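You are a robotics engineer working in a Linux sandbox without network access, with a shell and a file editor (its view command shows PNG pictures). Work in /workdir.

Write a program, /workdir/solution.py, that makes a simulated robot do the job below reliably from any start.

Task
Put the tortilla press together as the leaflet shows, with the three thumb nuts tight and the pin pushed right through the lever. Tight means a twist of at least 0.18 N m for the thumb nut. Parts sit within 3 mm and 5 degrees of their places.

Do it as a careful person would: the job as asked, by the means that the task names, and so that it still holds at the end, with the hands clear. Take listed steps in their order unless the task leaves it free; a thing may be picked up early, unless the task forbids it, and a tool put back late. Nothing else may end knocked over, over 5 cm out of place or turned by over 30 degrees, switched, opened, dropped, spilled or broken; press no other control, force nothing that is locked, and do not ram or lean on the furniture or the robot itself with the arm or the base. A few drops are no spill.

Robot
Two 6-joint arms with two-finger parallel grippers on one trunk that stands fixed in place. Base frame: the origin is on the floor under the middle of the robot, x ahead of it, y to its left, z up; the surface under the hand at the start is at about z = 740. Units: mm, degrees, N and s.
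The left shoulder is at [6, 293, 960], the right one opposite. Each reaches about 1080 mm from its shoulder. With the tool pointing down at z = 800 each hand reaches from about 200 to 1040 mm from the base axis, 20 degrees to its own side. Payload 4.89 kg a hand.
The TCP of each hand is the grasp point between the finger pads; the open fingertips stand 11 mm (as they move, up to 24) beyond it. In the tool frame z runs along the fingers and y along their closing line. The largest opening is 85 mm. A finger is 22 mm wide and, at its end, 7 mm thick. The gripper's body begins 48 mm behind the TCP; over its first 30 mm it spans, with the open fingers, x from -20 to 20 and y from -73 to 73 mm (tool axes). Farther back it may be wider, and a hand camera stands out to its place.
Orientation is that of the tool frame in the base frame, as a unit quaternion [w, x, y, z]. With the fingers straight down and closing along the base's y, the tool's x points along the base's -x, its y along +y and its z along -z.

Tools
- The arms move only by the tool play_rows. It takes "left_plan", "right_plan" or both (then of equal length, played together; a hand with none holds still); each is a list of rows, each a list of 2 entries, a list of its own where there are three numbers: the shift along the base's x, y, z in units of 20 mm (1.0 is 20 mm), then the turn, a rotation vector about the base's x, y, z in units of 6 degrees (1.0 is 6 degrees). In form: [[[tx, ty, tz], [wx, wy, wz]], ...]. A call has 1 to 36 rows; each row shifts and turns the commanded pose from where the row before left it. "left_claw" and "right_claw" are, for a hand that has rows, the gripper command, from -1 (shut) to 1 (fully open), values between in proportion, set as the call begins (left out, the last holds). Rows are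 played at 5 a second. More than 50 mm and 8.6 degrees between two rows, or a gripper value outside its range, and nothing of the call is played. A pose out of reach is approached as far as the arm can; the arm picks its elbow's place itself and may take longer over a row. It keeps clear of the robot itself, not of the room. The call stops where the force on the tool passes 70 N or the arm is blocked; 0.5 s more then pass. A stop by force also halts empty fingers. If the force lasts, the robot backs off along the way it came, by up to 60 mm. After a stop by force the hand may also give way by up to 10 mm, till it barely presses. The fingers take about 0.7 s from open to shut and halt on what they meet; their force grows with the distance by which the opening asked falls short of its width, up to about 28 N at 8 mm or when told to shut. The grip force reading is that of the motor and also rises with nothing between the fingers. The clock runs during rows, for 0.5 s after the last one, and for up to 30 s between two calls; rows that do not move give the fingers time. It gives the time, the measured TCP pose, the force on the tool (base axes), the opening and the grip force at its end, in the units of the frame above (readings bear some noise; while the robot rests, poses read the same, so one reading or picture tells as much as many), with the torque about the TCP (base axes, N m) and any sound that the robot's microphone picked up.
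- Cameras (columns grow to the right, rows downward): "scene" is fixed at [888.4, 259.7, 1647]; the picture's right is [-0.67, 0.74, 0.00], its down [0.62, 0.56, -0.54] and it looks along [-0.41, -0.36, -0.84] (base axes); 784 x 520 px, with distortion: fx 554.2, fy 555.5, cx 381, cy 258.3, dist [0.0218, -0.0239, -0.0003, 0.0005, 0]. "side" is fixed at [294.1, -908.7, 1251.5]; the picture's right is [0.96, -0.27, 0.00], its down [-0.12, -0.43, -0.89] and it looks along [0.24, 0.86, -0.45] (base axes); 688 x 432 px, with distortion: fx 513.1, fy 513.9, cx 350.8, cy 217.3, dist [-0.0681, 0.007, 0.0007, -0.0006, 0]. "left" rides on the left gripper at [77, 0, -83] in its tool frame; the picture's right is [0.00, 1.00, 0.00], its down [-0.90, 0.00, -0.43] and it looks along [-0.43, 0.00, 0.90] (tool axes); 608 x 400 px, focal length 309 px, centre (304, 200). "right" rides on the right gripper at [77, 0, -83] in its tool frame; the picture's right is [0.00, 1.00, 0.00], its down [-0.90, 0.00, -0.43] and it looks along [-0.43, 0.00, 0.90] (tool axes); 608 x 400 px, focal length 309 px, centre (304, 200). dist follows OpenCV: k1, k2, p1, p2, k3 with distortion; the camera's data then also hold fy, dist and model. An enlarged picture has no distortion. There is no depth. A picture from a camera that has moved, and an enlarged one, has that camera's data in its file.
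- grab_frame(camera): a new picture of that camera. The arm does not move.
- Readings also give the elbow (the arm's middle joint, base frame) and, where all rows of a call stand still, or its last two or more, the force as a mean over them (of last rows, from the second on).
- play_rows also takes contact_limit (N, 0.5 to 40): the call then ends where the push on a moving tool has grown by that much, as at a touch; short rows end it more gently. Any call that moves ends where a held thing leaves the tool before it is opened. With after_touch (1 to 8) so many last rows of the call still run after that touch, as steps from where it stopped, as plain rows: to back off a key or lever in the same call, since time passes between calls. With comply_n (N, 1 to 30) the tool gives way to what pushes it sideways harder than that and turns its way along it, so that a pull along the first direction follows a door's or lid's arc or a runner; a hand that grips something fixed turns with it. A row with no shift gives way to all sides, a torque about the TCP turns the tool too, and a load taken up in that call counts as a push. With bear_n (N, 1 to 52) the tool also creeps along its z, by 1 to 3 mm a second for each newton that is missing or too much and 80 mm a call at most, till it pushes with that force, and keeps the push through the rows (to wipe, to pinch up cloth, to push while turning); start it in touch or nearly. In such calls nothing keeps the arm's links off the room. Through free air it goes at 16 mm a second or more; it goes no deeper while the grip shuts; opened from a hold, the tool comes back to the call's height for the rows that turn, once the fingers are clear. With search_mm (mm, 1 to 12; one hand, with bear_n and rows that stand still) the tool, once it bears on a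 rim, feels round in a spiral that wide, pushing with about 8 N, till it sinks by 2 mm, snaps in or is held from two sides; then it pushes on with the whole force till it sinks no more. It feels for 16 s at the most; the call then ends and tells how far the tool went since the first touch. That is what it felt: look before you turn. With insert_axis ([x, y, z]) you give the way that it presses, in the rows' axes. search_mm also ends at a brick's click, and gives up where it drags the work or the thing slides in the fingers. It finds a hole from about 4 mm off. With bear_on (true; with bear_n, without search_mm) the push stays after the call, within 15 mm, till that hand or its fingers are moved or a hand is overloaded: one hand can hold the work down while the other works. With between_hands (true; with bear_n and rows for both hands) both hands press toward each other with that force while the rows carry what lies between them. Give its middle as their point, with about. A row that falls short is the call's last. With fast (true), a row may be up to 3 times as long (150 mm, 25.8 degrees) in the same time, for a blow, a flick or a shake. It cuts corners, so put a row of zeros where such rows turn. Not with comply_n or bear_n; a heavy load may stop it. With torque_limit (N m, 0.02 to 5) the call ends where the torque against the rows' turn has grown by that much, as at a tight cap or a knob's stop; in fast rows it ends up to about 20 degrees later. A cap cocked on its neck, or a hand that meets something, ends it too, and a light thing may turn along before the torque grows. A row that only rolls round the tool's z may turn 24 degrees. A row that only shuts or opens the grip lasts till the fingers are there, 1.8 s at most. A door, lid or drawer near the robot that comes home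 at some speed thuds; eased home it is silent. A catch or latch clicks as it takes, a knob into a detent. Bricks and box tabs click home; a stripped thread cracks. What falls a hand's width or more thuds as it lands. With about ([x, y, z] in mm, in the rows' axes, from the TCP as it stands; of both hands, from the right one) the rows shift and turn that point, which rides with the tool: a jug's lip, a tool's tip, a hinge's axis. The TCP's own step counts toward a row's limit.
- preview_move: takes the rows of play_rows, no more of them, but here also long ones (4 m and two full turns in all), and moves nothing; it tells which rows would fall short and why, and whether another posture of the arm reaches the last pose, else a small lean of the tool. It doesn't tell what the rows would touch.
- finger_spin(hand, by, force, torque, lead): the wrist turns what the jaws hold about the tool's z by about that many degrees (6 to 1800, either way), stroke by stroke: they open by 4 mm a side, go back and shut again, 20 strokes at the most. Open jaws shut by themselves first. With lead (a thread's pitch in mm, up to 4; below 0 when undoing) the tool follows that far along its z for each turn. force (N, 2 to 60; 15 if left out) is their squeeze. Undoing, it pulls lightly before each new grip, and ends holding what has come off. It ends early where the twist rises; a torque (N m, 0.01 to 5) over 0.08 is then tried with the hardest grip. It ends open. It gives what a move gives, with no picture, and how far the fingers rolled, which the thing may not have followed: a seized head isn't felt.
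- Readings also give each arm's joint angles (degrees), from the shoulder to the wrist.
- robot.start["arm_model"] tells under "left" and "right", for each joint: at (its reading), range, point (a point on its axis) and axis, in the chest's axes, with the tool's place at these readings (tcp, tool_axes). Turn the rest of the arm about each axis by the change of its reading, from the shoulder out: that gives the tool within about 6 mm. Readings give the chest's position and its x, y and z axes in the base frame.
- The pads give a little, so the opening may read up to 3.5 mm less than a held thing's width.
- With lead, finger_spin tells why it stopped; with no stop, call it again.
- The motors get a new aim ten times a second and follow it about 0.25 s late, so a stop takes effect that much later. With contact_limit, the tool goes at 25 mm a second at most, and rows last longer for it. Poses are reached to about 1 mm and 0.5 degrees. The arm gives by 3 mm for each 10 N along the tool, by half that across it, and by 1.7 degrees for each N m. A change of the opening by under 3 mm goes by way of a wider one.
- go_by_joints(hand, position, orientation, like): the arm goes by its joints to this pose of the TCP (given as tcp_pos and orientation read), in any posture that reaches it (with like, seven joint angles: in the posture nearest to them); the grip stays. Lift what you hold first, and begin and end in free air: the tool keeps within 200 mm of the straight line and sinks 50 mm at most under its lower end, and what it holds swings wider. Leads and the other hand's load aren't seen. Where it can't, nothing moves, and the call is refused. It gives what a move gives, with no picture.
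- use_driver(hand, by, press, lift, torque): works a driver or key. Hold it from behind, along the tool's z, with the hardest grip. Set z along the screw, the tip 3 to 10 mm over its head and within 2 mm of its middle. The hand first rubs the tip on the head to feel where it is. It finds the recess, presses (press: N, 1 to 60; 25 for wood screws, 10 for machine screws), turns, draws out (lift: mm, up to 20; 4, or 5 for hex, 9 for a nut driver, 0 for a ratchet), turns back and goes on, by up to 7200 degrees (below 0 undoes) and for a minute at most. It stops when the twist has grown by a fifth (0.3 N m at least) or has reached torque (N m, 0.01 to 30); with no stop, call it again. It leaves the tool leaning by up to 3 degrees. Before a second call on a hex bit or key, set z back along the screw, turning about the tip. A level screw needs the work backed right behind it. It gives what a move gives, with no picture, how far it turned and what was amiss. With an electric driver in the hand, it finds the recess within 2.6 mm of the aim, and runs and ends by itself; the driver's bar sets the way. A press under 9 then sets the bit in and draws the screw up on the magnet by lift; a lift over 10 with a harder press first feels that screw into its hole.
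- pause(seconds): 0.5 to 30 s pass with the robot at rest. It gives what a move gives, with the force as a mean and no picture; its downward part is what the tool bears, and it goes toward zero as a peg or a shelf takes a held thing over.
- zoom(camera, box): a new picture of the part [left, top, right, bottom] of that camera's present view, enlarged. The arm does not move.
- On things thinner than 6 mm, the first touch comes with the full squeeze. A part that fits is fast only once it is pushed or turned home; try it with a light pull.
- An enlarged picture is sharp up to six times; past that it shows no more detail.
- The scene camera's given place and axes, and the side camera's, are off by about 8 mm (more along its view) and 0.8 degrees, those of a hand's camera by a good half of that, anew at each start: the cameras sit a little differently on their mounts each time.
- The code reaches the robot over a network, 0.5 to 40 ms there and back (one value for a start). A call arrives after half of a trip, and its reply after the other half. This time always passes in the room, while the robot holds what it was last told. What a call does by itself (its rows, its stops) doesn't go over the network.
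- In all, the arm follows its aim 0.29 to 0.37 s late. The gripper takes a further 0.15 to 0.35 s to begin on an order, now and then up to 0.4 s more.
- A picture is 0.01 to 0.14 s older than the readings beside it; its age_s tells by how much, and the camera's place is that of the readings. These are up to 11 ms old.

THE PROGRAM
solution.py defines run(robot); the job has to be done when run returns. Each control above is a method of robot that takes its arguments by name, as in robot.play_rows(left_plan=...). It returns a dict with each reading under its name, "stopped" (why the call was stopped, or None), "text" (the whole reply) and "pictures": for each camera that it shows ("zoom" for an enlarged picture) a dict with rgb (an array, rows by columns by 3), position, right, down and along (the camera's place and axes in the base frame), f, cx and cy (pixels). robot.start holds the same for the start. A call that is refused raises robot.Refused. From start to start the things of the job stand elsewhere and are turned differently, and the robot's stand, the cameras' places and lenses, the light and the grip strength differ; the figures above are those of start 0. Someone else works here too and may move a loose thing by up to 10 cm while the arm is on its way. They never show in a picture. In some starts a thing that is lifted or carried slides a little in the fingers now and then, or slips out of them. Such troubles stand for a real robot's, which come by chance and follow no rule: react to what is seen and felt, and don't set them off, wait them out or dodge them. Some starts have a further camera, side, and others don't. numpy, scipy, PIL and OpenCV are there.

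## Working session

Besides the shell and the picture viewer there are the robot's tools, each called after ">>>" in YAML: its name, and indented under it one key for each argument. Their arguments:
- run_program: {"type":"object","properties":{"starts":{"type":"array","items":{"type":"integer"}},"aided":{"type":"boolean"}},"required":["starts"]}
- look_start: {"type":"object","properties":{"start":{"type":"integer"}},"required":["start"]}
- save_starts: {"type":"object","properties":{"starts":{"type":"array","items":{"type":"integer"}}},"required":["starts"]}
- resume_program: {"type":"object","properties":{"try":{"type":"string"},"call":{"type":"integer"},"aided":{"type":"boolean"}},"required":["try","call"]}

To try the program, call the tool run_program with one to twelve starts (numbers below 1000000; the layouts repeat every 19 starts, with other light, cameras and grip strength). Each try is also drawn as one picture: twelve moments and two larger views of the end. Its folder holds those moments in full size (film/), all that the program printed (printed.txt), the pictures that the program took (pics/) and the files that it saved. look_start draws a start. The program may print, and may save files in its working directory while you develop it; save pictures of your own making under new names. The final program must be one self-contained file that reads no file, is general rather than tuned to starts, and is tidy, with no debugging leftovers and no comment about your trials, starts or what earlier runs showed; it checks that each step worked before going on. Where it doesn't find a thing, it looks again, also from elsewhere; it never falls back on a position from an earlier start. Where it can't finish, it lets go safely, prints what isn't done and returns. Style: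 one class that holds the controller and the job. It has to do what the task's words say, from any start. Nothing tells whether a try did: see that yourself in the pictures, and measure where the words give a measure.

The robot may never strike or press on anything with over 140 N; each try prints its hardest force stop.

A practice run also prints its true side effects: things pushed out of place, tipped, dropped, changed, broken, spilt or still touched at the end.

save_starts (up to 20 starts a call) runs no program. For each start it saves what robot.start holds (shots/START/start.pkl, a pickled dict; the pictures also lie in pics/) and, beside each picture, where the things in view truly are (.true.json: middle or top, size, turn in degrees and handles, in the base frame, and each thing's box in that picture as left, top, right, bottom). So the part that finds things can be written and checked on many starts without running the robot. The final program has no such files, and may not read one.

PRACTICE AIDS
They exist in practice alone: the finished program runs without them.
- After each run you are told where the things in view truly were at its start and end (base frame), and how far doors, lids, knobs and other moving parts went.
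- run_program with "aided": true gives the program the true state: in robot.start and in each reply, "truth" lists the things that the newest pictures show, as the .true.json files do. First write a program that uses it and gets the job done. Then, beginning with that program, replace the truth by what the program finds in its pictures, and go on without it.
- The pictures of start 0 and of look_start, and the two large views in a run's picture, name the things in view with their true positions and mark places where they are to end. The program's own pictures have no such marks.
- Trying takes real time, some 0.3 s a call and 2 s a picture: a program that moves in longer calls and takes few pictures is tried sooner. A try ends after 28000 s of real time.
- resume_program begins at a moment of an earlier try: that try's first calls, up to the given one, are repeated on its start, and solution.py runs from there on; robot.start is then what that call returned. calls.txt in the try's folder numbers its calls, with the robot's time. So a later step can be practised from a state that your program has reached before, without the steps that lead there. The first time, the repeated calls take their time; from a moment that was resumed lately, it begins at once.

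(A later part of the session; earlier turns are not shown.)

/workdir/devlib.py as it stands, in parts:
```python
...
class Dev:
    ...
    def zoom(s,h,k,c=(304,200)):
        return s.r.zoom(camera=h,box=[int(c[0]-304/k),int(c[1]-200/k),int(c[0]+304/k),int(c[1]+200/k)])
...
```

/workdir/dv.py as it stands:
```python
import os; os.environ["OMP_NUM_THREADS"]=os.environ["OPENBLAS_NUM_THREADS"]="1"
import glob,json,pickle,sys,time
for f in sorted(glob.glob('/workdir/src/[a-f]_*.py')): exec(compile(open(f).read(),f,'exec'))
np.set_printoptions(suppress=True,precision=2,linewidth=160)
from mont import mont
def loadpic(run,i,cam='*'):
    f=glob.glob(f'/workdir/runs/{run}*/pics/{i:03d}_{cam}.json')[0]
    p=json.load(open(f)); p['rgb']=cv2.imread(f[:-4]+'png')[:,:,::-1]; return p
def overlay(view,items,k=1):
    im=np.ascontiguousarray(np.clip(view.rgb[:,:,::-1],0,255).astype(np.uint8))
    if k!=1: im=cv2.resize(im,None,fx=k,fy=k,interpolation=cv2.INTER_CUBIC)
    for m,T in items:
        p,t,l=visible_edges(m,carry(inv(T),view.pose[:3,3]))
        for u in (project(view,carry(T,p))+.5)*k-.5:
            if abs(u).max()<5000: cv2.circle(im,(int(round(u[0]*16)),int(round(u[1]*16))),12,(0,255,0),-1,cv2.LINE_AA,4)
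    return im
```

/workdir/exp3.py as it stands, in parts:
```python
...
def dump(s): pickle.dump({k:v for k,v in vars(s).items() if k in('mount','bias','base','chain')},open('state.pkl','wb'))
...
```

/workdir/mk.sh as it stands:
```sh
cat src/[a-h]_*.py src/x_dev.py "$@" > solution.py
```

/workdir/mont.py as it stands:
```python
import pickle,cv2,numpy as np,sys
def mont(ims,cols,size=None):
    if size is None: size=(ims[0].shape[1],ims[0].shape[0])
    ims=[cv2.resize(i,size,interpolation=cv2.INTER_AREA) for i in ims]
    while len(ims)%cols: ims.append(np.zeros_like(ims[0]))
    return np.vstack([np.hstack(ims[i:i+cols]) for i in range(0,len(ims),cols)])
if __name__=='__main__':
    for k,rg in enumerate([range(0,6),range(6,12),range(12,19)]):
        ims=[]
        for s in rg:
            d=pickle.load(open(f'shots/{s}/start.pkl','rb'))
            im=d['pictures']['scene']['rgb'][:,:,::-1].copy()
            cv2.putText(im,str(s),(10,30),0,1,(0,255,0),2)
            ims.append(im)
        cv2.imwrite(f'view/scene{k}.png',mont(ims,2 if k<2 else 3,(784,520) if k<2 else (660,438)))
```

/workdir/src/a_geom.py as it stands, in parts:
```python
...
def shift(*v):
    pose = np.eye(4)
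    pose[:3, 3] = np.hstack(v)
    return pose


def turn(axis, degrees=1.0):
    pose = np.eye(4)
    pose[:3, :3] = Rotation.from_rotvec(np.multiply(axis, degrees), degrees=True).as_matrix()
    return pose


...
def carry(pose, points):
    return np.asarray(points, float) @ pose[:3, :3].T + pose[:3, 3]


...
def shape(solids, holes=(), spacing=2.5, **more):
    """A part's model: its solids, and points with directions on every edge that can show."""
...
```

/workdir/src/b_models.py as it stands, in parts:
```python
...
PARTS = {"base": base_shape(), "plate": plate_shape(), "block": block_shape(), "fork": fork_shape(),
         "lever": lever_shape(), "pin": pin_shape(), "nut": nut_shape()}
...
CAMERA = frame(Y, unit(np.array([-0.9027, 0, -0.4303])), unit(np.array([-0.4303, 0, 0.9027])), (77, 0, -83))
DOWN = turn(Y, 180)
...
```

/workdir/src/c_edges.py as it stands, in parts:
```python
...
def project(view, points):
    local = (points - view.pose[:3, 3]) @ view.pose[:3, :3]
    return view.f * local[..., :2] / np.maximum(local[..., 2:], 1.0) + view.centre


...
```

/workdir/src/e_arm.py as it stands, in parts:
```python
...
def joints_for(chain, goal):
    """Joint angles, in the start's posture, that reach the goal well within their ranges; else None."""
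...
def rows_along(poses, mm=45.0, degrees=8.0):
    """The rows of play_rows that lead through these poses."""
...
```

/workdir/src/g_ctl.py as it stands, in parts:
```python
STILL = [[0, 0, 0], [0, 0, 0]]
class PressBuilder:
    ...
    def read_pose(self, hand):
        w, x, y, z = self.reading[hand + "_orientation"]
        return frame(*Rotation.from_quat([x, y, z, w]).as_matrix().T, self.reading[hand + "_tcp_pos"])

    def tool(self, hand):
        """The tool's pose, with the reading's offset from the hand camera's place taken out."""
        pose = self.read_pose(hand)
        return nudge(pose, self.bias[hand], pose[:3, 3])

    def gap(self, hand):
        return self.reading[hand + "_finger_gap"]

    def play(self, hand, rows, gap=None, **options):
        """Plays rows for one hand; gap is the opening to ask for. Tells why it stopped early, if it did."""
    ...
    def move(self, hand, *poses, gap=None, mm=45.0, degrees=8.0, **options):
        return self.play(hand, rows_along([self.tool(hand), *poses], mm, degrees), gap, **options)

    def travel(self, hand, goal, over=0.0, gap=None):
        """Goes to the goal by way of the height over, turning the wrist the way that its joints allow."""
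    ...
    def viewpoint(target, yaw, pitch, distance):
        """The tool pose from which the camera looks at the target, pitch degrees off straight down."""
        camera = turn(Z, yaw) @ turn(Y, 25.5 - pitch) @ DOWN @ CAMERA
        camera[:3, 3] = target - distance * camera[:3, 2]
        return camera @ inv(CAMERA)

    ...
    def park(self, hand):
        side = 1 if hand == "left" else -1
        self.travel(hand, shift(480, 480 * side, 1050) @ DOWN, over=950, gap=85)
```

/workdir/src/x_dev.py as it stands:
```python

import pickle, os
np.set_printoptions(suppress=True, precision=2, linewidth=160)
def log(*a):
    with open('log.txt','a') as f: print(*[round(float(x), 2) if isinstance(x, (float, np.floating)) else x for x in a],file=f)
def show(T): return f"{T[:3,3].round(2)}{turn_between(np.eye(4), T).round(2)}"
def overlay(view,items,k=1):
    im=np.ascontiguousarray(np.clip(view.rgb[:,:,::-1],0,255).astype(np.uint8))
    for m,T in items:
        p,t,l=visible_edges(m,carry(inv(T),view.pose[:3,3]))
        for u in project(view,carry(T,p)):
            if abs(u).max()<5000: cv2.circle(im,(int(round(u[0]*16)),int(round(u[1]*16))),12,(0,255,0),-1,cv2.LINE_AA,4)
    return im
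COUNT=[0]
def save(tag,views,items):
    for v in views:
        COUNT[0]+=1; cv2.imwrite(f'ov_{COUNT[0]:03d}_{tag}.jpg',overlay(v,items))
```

View /workdir/view/a.png

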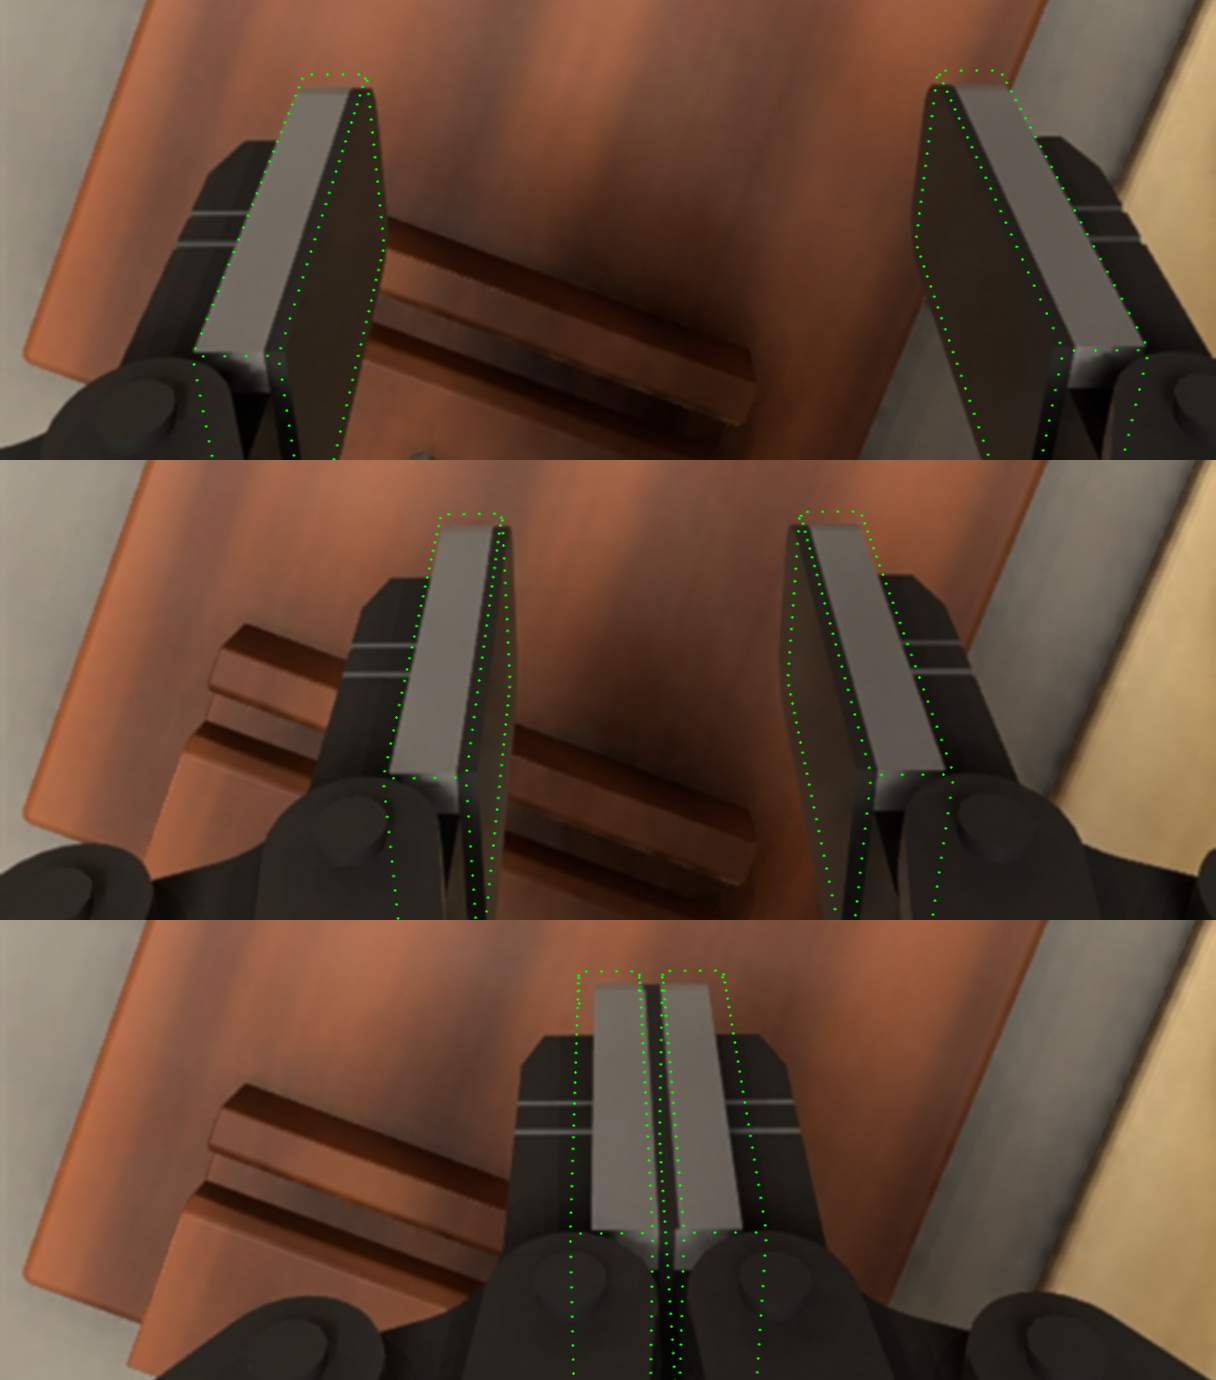

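```bash
cd /workdir; python3 - <<'E'
import pickle
for s in range(19):
    d=pickle.load(open(f'shots/{s}/start.pkl','rb'))
    print(s,[ (k,round(p['f'],1),p['rgb'].shape[:2],'dist' in p) for k,p in d['pictures'].items() if k in('left','right')], d['left_tcp_pos'],d['right_tcp_pos'],d['chest position'])
E
python3 - <<'E'
import re
p='/workdir/src/g_ctl.py'; t=open(p).read()
t=t.replace("return self.play(hand, rows_along([self.tool(hand), *poses], mm, degrees), gap, **options)","rest = [] if options else [STILL] * 2\n        return self.play(hand, rows_along([self.tool(hand), *poses], mm, degrees) + rest, gap, **options)")
open(p,'w').write(t)
E
cat > exp5.py <<'E'
def run(robot):
    s=PressBuilder(robot); truth={}; rec=[]
    def note(r):
        for t in (r.get('truth') or []):
            if isinstance(t,dict): truth[(t['name'],tuple(t['centre']))]=t
    def shot(kind,h,box=None):
        r=robot.zoom(camera=h,box=box) if box else robot.grab_frame(camera=h); note(r)
        rec.append(dict(kind=kind,hand=h,gap=s.gap(h),pose=s.read_pose(h),pic=r['pictures']['zoom' if box else h]))
    note(robot.start)
    b=[t for t in truth.values() if t['name'].endswith('base')][0]
    s.base=shift(b['centre'][0],b['centre'][1],740)@turn(Z,b['yaw']+90); middle=carry(s.base,(0,0,30))
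    s.park('left')
    for h,side in (('right',-1),('left',1)):
        for x,y in ((480,430),(560,200),(500,-40)):
            s.travel(h,shift(x,y*side,1060)@turn(Y,10)@DOWN,gap=85); shot('survey',h)
        shot('pads',h,[76,100,532,400])
        for g in (60,30):
            s.play(h,[STILL]*5,gap=g); shot('pads',h,[152,200,456,400])
        for yaw,pitch,dist in ((0,15,330),(80,40,300),(50,10,250),(0,40,260),(-50,10,250),(-80,30,300)):
            goal=s.viewpoint(middle,-side*yaw,pitch,dist)
            if joints_for(s.chain[h],goal) is None: log('unreachable',h,yaw,pitch); continue
            s.travel(h,goal,gap=85)
            v=SimpleNamespace(pose=s.tool(h)@CAMERA,f=308.7,centre=np.array([304,200.])); size=np.array([608,400])
            px=np.clip(project(v,carry(s.base,PARTS['base'].corners)),0,size); share=min(1,((np.ptp(px,axis=0)+30)/size).max())
            c=np.clip((px.min(0)+px.max(0)-share*size)/2,0,size*(1-share))
            shot('base',h,[int(q) for q in (*c,*(c+share*size))] if share<.9 else None)
        s.park(h)
    pickle.dump(dict(rec=rec,truth=list(truth.values())),open('data.pkl','wb'))
E
sh mk.sh exp3.py exp5.py
```

```text
0 [('right', 308.7, (400, 608), False), ('left', 308.7, (400, 608), False)] [557.1, 62.5, 1030.4] [623.8, -384.8, 1029.2] [-0.0, 0.0, 959.9]
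1 [('right', 308.7, (400, 608), False), ('left', 308.7, (400, 608), False)] [546.1, 126.6, 1068.2] [603.1, -480.2, 1028.5] [0.0, 0.1, 960.0]
2 [('right', 308.7, (400, 608), False), ('left', 308.7, (400, 608), False)] [542.7, 139.8, 1078.5] [508.1, -368.4, 1028.6] [0.1, -0.1, 960.0]
3 [('right', 308.7, (400, 608), False), ('left', 308.7, (400, 608), False)] [664.7, 216.3, 1027.9] [600.8, -267.6, 1004.0] [0.0, 0.1, 960.0]
4 [('right', 308.7, (400, 608), False), ('left', 308.7, (400, 608), False)] [527.7, 189.0, 1086.3] [510.7, -230.7, 1066.2] [-0.1, 0.1, 959.9]
5 [('right', 308.7, (400, 608), False), ('left', 308.7, (400, 608), False)] [556.7, 63.9, 1038.8] [523.5, -326.0, 1028.0] [-0.1, 0.1, 959.8]
6 [('right', 308.7, (400, 608), False), ('left', 308.7, (400, 608), False)] [544.3, 133.4, 1090.0] [570.1, -443.3, 1010.4] [0.1, 0.1, 960.0]
7 [('right', 308.7, (400, 608), False), ('left', 308.7, (400, 608), False)] [609.3, 28.4, 987.8] [661.0, -437.6, 1081.2] [0.1, 0.2, 960.0]
8 [('right', 308.7, (400, 608), False), ('left', 308.7, (400, 608), False)] [553.3, 87.8, 1042.9] [576.5, -404.9, 1083.5] [-0.0, -0.1, 960.0]
9 [('right', 308.7, (400, 608), False), ('left', 308.7, (400, 608), False)] [626.9, 261.2, 1020.1] [545.8, -326.7, 1077.3] [0.1, -0.0, 959.8]
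10 [('right', 308.7, (400, 608), False), ('left', 308.7, (400, 608), False)] [512.8, 225.9, 1072.0] [608.1, -268.0, 999.7] [-0.1, 0.0, 960.0]
11 [('right', 308.7, (400, 608), False), ('left', 308.7, (400, 608), False)] [684.5, 249.6, 994.9] [523.5, -199.9, 1045.2] [0.1, -0.0, 960.0]
12 [('right', 308.7, (400, 608), False), ('left', 308.7, (400, 608), False)] [557.5, 213.8, 992.7] [595.8, -280.5, 1024.5] [-0.0, 0.0, 959.8]
13 [('right', 308.7, (400, 608), False), ('left', 308.7, (400, 608), False)] [599.6, 164.1, 991.0] [549.9, -271.2, 988.2] [-0.0, -0.1, 959.9]
14 [('right', 308.7, (400, 608), False), ('left', 308.7, (400, 608), False)] [700.4, 247.0, 988.7] [519.4, -210.6, 1029.5] [-0.2, -0.0, 959.9]
15 [('right', 308.7, (400, 608), False), ('left', 308.7, (400, 608), False)] [558.1, 50.6, 1076.4] [633.8, -484.4, 1066.2] [-0.1, 0.1, 960.0]
16 [('right', 308.7, (400, 608), False), ('left', 308.7, (400, 608), False)] [570.8, 199.3, 1007.7] [531.7, -269.3, 1093.4] [0.0, 0.1, 960.1]
17 [('right', 308.7, (400, 608), False), ('left', 308.7, (400, 608), False)] [553.8, 86.0, 1073.6] [663.1, -369.5, 1029.3] [0.0, 0.0, 960.3]
18 [('right', 308.7, (400, 608), False), ('left', 308.7, (400, 608), False)] [573.7, 210.4, 1047.2] [513.8, -328.4, 1074.3] [0.1, 0.1, 960.0]
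```

>>> run_program:
  starts: [19]
  aided: true

```text
start 19: the program ran to its end; ended at 62 s after 49 calls; force stops 0; side effects: none; picture: runs/009_start19/film.png
truly, at the start (base frame, mm): tortilla press base middle [566.0, -19.0, 773.0], turned -90.0 degrees; pressing plate middle [491.0, 200.0, 774.0], turned -86.0 degrees; hinge block middle [652.0, 211.0, 754.0], turned -86.0 degrees; lever fork middle [669.0, -236.0, 788.0], turned -89.0 degrees; press lever middle [571.0, -418.0, 755.0], turned -60.0 degrees; lever pin middle [593.0, -225.0, 766.0], turned -179.0 degrees; thumb nut middle [460.0, -200.0, 756.0], turned 162.0 degrees; thumb nut middle [486.0, -280.0, 756.0], turned 7.0 degrees; thumb nut middle [372.0, -285.0, 748.0], turned -75.0 degrees; notched parts board middle [554.0, -263.0, 753.0], turned -89.0 degrees; plain parts board middle [538.0, 203.0, 744.0], turned -86.0 degrees; press leaflet middle [891.0, -51.0, 873.0], turned -87.0 degrees
truly, at the end (base frame, mm): tortilla press base middle [566.0, -19.0, 773.0], turned -90.0 degrees; pressing plate middle [491.0, 200.0, 774.0], turned -86.0 degrees; hinge block middle [652.0, 211.0, 754.0], turned -86.0 degrees; lever fork middle [669.0, -236.0, 788.0], turned -89.0 degrees; press lever middle [571.0, -418.0, 755.0], turned -60.0 degrees; lever pin middle [593.0, -225.0, 766.0], turned -179.0 degrees; thumb nut middle [460.0, -200.0, 756.0], turned 162.0 degrees; thumb nut middle [486.0, -280.0, 756.0], turned 7.0 degrees; thumb nut middle [372.0, -285.0, 748.0], turned -75.0 degrees; notched parts board middle [554.0, -263.0, 753.0], turned -89.0 degrees; plain parts board middle [538.0, 203.0, 744.0], turned -86.0 degrees
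```

```bash
cd /workdir; cat runs/009*/log.txt; python3 - <<'E'
from dv import *
d=pickle.load(open('runs/009_start19/data.pkl','rb')); print(len(d['truth']),[t['name'] for t in d['truth']])
ims=[np.ascontiguousarray(r['pic']['rgb'][:,:,::-1]) for r in d['rec'] if r['kind']=='survey']
cv2.imwrite('view/a.png',mont(ims,3,(532,350)))
E
df -h /workdir | tail -1
```

```text
12 ['tortilla press base', 'pressing plate', 'hinge block', 'lever fork', 'press lever', 'lever pin', 'thumb nut', 'thumb nut', 'thumb nut', 'notched parts board', 'plain parts board', 'press leaflet']
/dev/vda        252G  1.6G   80G   2% /cat: 'runs/009*/log.txt': No such file or directory
```

View /workdir/view/a.png

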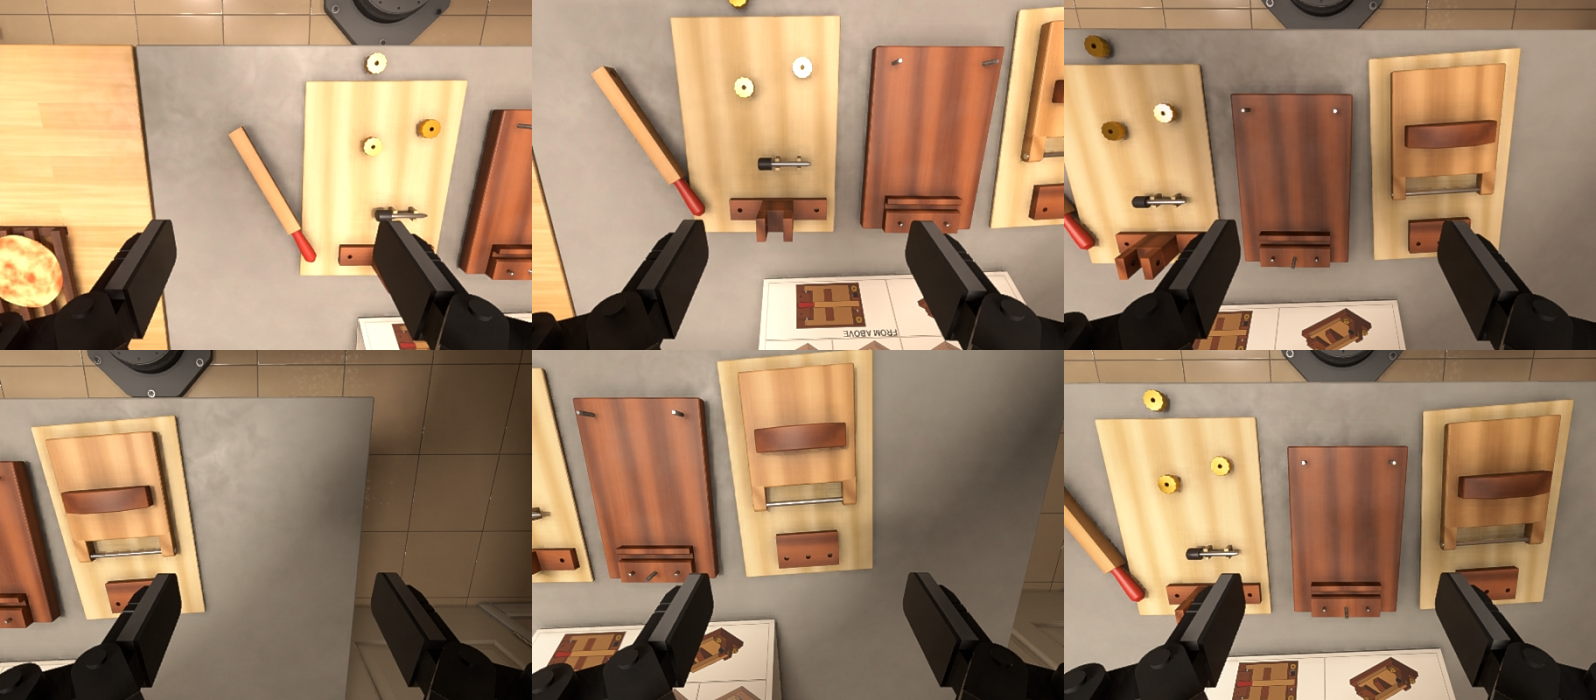

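>>> run_program:
  starts: [20,21,22,23,24,25,26,27,28]
  aided: true

```text
start 20: the program ran to its end; ended at 61 s after 49 calls; force stops 0; side effects: none; picture: runs/010_start20/film.png
truly, at the start (base frame, mm): tortilla press base middle [499.0, -22.0, 773.0], turned -91.0 degrees; pressing plate middle [429.0, 208.0, 774.0], turned -92.0 degrees; hinge block middle [591.0, 203.0, 754.0], turned -92.0 degrees; lever fork middle [620.0, -270.0, 788.0], turned -96.0 degrees; press lever middle [496.0, -371.0, 759.0], turned -96.0 degrees; lever pin middle [546.0, -250.0, 766.0], turned 174.0 degrees; thumb nut middle [476.0, -205.0, 756.0], turned 84.0 degrees; thumb nut middle [517.0, -321.0, 756.0], turned -80.0 degrees; thumb nut middle [420.0, -250.0, 756.0], turned 27.0 degrees; plain parts board middle [476.0, 206.0, 744.0], turned -92.0 degrees; notched parts board middle [503.0, -283.0, 753.0], turned -96.0 degrees; press leaflet middle [823.0, -67.0, 873.0], turned -99.0 degrees
truly, at the end (base frame, mm): tortilla press base middle [499.0, -22.0, 773.0], turned -91.0 degrees; pressing plate middle [429.0, 208.0, 774.0], turned -92.0 degrees; hinge block middle [591.0, 203.0, 754.0], turned -92.0 degrees; lever fork middle [620.0, -270.0, 788.0], turned -96.0 degrees; press lever middle [496.0, -371.0, 759.0], turned -96.0 degrees; lever pin middle [546.0, -250.0, 766.0], turned 174.0 degrees; thumb nut middle [476.0, -205.0, 756.0], turned 84.0 degrees; thumb nut middle [517.0, -321.0, 756.0], turned -80.0 degrees; thumb nut middle [420.0, -250.0, 756.0], turned 27.0 degrees; notched parts board middle [503.0, -283.0, 753.0], turned -96.0 degrees; plain parts board middle [476.0, 206.0, 744.0], turned -92.0 degrees

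start 21: the program ran to its end; ended at 61 s after 49 calls; force stops 0; side effects: none; picture: runs/010_start21/film.png
truly, at the start (base frame, mm): tortilla press base middle [493.0, 16.0, 773.0], turned -91.0 degrees; pressing plate middle [447.0, 253.0, 774.0], turned -88.0 degrees; hinge block middle [609.0, 258.0, 754.0], turned -88.0 degrees; lever fork middle [616.0, -195.0, 788.0], turned -90.0 degrees; press lever middle [548.0, -396.0, 751.0], turned -100.0 degrees; lever pin middle [540.0, -183.0, 766.0], turned -180.0 degrees; thumb nut middle [494.0, -115.0, 756.0], turned 7.0 degrees; thumb nut middle [424.0, -234.0, 756.0], turned -105.0 degrees; thumb nut middle [358.0, -204.0, 756.0], turned -85.0 degrees; plain parts board middle [494.0, 254.0, 744.0], turned -88.0 degrees; press leaflet middle [817.0, -36.0, 873.0], turned -99.0 degrees; notched parts board middle [501.0, -220.0, 753.0], turned -90.0 degrees
truly, at the end (base frame, mm): tortilla press base middle [493.0, 16.0, 773.0], turned -91.0 degrees; pressing plate middle [447.0, 253.0, 774.0], turned -88.0 degrees; hinge block middle [609.0, 258.0, 754.0], turned -88.0 degrees; lever fork middle [616.0, -195.0, 788.0], turned -90.0 degrees; press lever middle [548.0, -396.0, 751.0], turned -100.0 degrees; lever pin middle [540.0, -183.0, 766.0], turned -180.0 degrees; thumb nut middle [494.0, -115.0, 756.0], turned 7.0 degrees; thumb nut middle [424.0, -234.0, 756.0], turned -105.0 degrees; thumb nut middle [358.0, -204.0, 756.0], turned -85.0 degrees; plain parts board middle [494.0, 254.0, 744.0], turned -88.0 degrees; notched parts board middle [501.0, -220.0, 753.0], turned -90.0 degrees

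start 22: the program ran to its end; ended at 63 s after 49 calls; force stops 0; side effects: none; picture: runs/010_start22/film.png
truly, at the start (base frame, mm): tortilla press base middle [688.0, 38.0, 773.0], turned -87.0 degrees; pressing plate middle [604.0, 270.0, 774.0], turned -90.0 degrees; hinge block middle [766.0, 270.0, 754.0], turned -90.0 degrees; lever fork middle [785.0, -200.0, 788.0], turned 74.0 degrees; press lever middle [658.0, -334.0, 759.0], turned -86.0 degrees; lever pin middle [686.0, -206.0, 766.0], turned -176.0 degrees; thumb nut middle [517.0, -152.0, 756.0], turned 111.0 degrees; thumb nut middle [557.0, -258.0, 756.0], turned 122.0 degrees; thumb nut middle [472.0, -224.0, 754.0], turned 89.0 degrees; notched parts board middle [650.0, -246.0, 753.0], turned -86.0 degrees; plain parts board middle [651.0, 270.0, 744.0], turned -90.0 degrees
truly, at the end (base frame, mm): tortilla press base middle [688.0, 38.0, 773.0], turned -87.0 degrees; pressing plate middle [604.0, 270.0, 774.0], turned -90.0 degrees; hinge block middle [766.0, 270.0, 754.0], turned -90.0 degrees; lever fork middle [785.0, -200.0, 788.0], turned 74.0 degrees; press lever middle [658.0, -334.0, 759.0], turned -86.0 degrees; lever pin middle [686.0, -206.0, 766.0], turned -176.0 degrees; thumb nut middle [517.0, -152.0, 756.0], turned 111.0 degrees; thumb nut middle [557.0, -258.0, 756.0], turned 122.0 degrees; thumb nut middle [472.0, -224.0, 754.0], turned 89.0 degrees; plain parts board middle [651.0, 270.0, 744.0], turned -90.0 degrees; notched parts board middle [650.0, -246.0, 753.0], turned -86.0 degrees

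start 23: the program ran to its end; ended at 64 s after 49 calls; force stops 0; side effects: none; picture: runs/010_start23/film.png
truly, at the start (base frame, mm): tortilla press base middle [629.0, 44.0, 773.0], turned -87.0 degrees; pressing plate middle [584.0, 263.0, 774.0], turned -90.0 degrees; hinge block middle [745.0, 263.0, 754.0], turned -90.0 degrees; lever fork middle [766.0, -146.0, 788.0], turned -74.0 degrees; press lever middle [653.0, -308.0, 759.0], turned -90.0 degrees; lever pin middle [690.0, -183.0, 766.0], turned -180.0 degrees; thumb nut middle [624.0, -137.0, 756.0], turned 48.0 degrees; thumb nut middle [647.0, -256.0, 756.0], turned -84.0 degrees; thumb nut middle [482.0, -177.0, 750.0], turned -37.0 degrees; plain parts board middle [630.0, 263.0, 744.0], turned -90.0 degrees; notched parts board middle [651.0, -220.0, 753.0], turned -90.0 degrees
truly, at the end (base frame, mm): tortilla press base middle [629.0, 44.0, 773.0], turned -87.0 degrees; pressing plate middle [584.0, 263.0, 774.0], turned -90.0 degrees; hinge block middle [745.0, 263.0, 754.0], turned -90.0 degrees; lever fork middle [766.0, -146.0, 788.0], turned -74.0 degrees; press lever middle [653.0, -308.0, 759.0], turned -90.0 degrees; lever pin middle [690.0, -183.0, 766.0], turned -180.0 degrees; thumb nut middle [624.0, -137.0, 756.0], turned 48.0 degrees; thumb nut middle [647.0, -256.0, 756.0], turned -84.0 degrees; thumb nut middle [482.0, -177.0, 750.0], turned -37.0 degrees; plain parts board middle [630.0, 263.0, 744.0], turned -90.0 degrees; notched parts board middle [651.0, -220.0, 753.0], turned -90.0 degrees

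start 24: the program ran to its end; ended at 63 s after 49 calls; force stops 0; side effects: none; picture: runs/010_start24/film.png
truly, at the start (base frame, mm): tortilla press base middle [706.0, -50.0, 773.0], turned -92.0 degrees; pressing plate middle [604.0, 170.0, 774.0], turned -90.0 degrees; hinge block middle [766.0, 170.0, 754.0], turned -90.0 degrees; lever fork middle [878.0, -364.0, 757.0], turned 96.0 degrees; press lever middle [653.0, -408.0, 759.0], turned -90.0 degrees; lever pin middle [690.0, -283.0, 766.0], turned -180.0 degrees; thumb nut middle [630.0, -231.0, 756.0], turned -107.0 degrees; thumb nut middle [597.0, -310.0, 756.0], turned 161.0 degrees; thumb nut middle [529.0, -258.0, 756.0], turned 14.0 degrees; plain parts board middle [651.0, 170.0, 744.0], turned -90.0 degrees; notched parts board middle [651.0, -320.0, 753.0], turned -90.0 degrees
truly, at the end (base frame, mm): tortilla press base middle [706.0, -50.0, 773.0], turned -92.0 degrees; pressing plate middle [604.0, 170.0, 774.0], turned -90.0 degrees; hinge block middle [766.0, 170.0, 754.0], turned -90.0 degrees; lever fork middle [878.0, -364.0, 757.0], turned 96.0 degrees; press lever middle [653.0, -408.0, 759.0], turned -90.0 degrees; lever pin middle [690.0, -283.0, 766.0], turned -180.0 degrees; thumb nut middle [630.0, -231.0, 756.0], turned -107.0 degrees; thumb nut middle [597.0, -310.0, 756.0], turned 161.0 degrees; thumb nut middle [529.0, -258.0, 756.0], turned 14.0 degrees; notched parts board middle [651.0, -320.0, 753.0], turned -90.0 degrees

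start 25: the program ran to its end; ended at 63 s after 49 calls; force stops 0; side effects: none; picture: runs/010_start25/film.png
truly, at the start (base frame, mm): tortilla press base middle [620.0, -16.0, 773.0], turned 81.0 degrees; pressing plate middle [554.0, 220.0, 774.0], turned -90.0 degrees; hinge block middle [716.0, 220.0, 754.0], turned -90.0 degrees; lever fork middle [767.0, -276.0, 788.0], turned -175.0 degrees; press lever middle [598.0, -355.0, 759.0], turned -92.0 degrees; lever pin middle [659.0, -227.0, 766.0], turned 177.0 degrees; thumb nut middle [558.0, -198.0, 756.0], turned 56.0 degrees; thumb nut middle [599.0, -293.0, 756.0], turned 155.0 degrees; thumb nut middle [418.0, -290.0, 748.0], turned 40.0 degrees; plain parts board middle [601.0, 220.0, 744.0], turned -90.0 degrees; notched parts board middle [617.0, -261.0, 753.0], turned -93.0 degrees
truly, at the end (base frame, mm): tortilla press base middle [620.0, -16.0, 773.0], turned 81.0 degrees; pressing plate middle [554.0, 220.0, 774.0], turned -90.0 degrees; hinge block middle [716.0, 220.0, 754.0], turned -90.0 degrees; lever fork middle [767.0, -276.0, 788.0], turned -175.0 degrees; press lever middle [598.0, -355.0, 759.0], turned -92.0 degrees; lever pin middle [659.0, -227.0, 766.0], turned 177.0 degrees; thumb nut middle [558.0, -198.0, 756.0], turned 56.0 degrees; thumb nut middle [599.0, -293.0, 756.0], turned 155.0 degrees; thumb nut middle [418.0, -290.0, 748.0], turned 40.0 degrees; notched parts board middle [617.0, -261.0, 753.0], turned -93.0 degrees; plain parts board middle [601.0, 220.0, 744.0], turned -90.0 degrees

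start 26: the program ran to its end; ended at 61 s after 49 calls; force stops 0; side effects: none; picture: runs/010_start26/film.png
truly, at the start (base frame, mm): tortilla press base middle [452.0, -2.0, 773.0], turned -91.0 degrees; pressing plate middle [454.0, 208.0, 774.0], turned -90.0 degrees; hinge block middle [649.0, 61.0, 751.0], turned -120.0 degrees; lever fork middle [617.0, -242.0, 788.0], turned -89.0 degrees; press lever middle [428.0, -362.0, 759.0], turned -85.0 degrees; lever pin middle [541.0, -231.0, 766.0], turned -179.0 degrees; thumb nut middle [496.0, -189.0, 756.0], turned -45.0 degrees; thumb nut middle [452.0, -296.0, 756.0], turned 158.0 degrees; thumb nut middle [380.0, -251.0, 756.0], turned 134.0 degrees; plain parts board middle [501.0, 208.0, 744.0], turned -90.0 degrees; press leaflet middle [840.0, -37.0, 873.0], turned -91.0 degrees; notched parts board middle [502.0, -268.0, 753.0], turned -89.0 degrees
truly, at the end (base frame, mm): tortilla press base middle [452.0, -2.0, 773.0], turned -91.0 degrees; pressing plate middle [454.0, 208.0, 774.0], turned -90.0 degrees; hinge block middle [649.0, 61.0, 751.0], turned -120.0 degrees; lever fork middle [617.0, -242.0, 788.0], turned -89.0 degrees; press lever middle [428.0, -362.0, 759.0], turned -85.0 degrees; lever pin middle [541.0, -231.0, 766.0], turned -179.0 degrees; thumb nut middle [496.0, -189.0, 756.0], turned -45.0 degrees; thumb nut middle [452.0, -296.0, 756.0], turned 158.0 degrees; thumb nut middle [380.0, -251.0, 756.0], turned 134.0 degrees; notched parts board middle [502.0, -268.0, 753.0], turned -89.0 degrees; plain parts board middle [501.0, 208.0, 744.0], turned -90.0 degrees

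start 27: the program ran to its end; ended at 61 s after 49 calls; force stops 0; side effects: none; picture: runs/010_start27/film.png
truly, at the start (base frame, mm): tortilla press base middle [617.0, -71.0, 773.0], turned 87.0 degrees; pressing plate middle [554.0, 170.0, 774.0], turned -90.0 degrees; hinge block middle [716.0, 170.0, 754.0], turned -90.0 degrees; lever fork middle [708.0, -258.0, 788.0], turned -87.0 degrees; press lever middle [549.0, -449.0, 754.0], turned -100.0 degrees; lever pin middle [648.0, -279.0, 766.0], turned 177.0 degrees; thumb nut middle [550.0, -251.0, 756.0], turned 56.0 degrees; thumb nut middle [534.0, -335.0, 756.0], turned 113.0 degrees; thumb nut middle [472.0, -297.0, 756.0], turned 105.0 degrees; plain parts board middle [601.0, 170.0, 744.0], turned -90.0 degrees; notched parts board middle [606.0, -314.0, 753.0], turned -93.0 degrees
truly, at the end (base frame, mm): tortilla press base middle [617.0, -71.0, 773.0], turned 87.0 degrees; pressing plate middle [554.0, 170.0, 774.0], turned -90.0 degrees; hinge block middle [716.0, 170.0, 754.0], turned -90.0 degrees; lever fork middle [708.0, -258.0, 788.0], turned -87.0 degrees; press lever middle [549.0, -449.0, 754.0], turned -100.0 degrees; lever pin middle [648.0, -279.0, 766.0], turned 177.0 degrees; thumb nut middle [550.0, -251.0, 756.0], turned 56.0 degrees; thumb nut middle [534.0, -335.0, 756.0], turned 113.0 degrees; thumb nut middle [472.0, -297.0, 756.0], turned 105.0 degrees; notched parts board middle [606.0, -314.0, 753.0], turned -93.0 degrees

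start 28: the program ran to its end; ended at 63 s after 49 calls; force stops 0; side effects: none; picture: runs/010_start28/film.png
truly, at the start (base frame, mm): tortilla press base middle [619.0, 76.0, 773.0], turned -89.0 degrees; pressing plate middle [494.0, 301.0, 774.0], turned -87.0 degrees; hinge block middle [655.0, 311.0, 754.0], turned -87.0 degrees; lever fork middle [692.0, -233.0, 788.0], turned 72.0 degrees; press lever middle [533.0, -362.0, 755.0], turned -116.0 degrees; lever pin middle [593.0, -140.0, 766.0], turned -174.0 degrees; thumb nut middle [516.0, -110.0, 756.0], turned 96.0 degrees; thumb nut middle [545.0, -217.0, 756.0], turned 145.0 degrees; thumb nut middle [416.0, -179.0, 756.0], turned 63.0 degrees; notched parts board middle [558.0, -181.0, 753.0], turned -84.0 degrees; plain parts board middle [540.0, 304.0, 744.0], turned -87.0 degrees; press leaflet middle [905.0, 29.0, 873.0], turned -94.0 degrees
truly, at the end (base frame, mm): tortilla press base middle [619.0, 76.0, 773.0], turned -89.0 degrees; pressing plate middle [494.0, 301.0, 774.0], turned -87.0 degrees; hinge block middle [655.0, 311.0, 754.0], turned -87.0 degrees; lever fork middle [692.0, -233.0, 788.0], turned 72.0 degrees; press lever middle [533.0, -362.0, 755.0], turned -116.0 degrees; lever pin middle [593.0, -140.0, 766.0], turned -174.0 degrees; thumb nut middle [516.0, -110.0, 756.0], turned 96.0 degrees; thumb nut middle [545.0, -217.0, 756.0], turned 145.0 degrees; thumb nut middle [416.0, -179.0, 756.0], turned 63.0 degrees; plain parts board middle [540.0, 304.0, 744.0], turned -87.0 degrees; notched parts board middle [558.0, -181.0, 753.0], turned -84.0 degrees
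```

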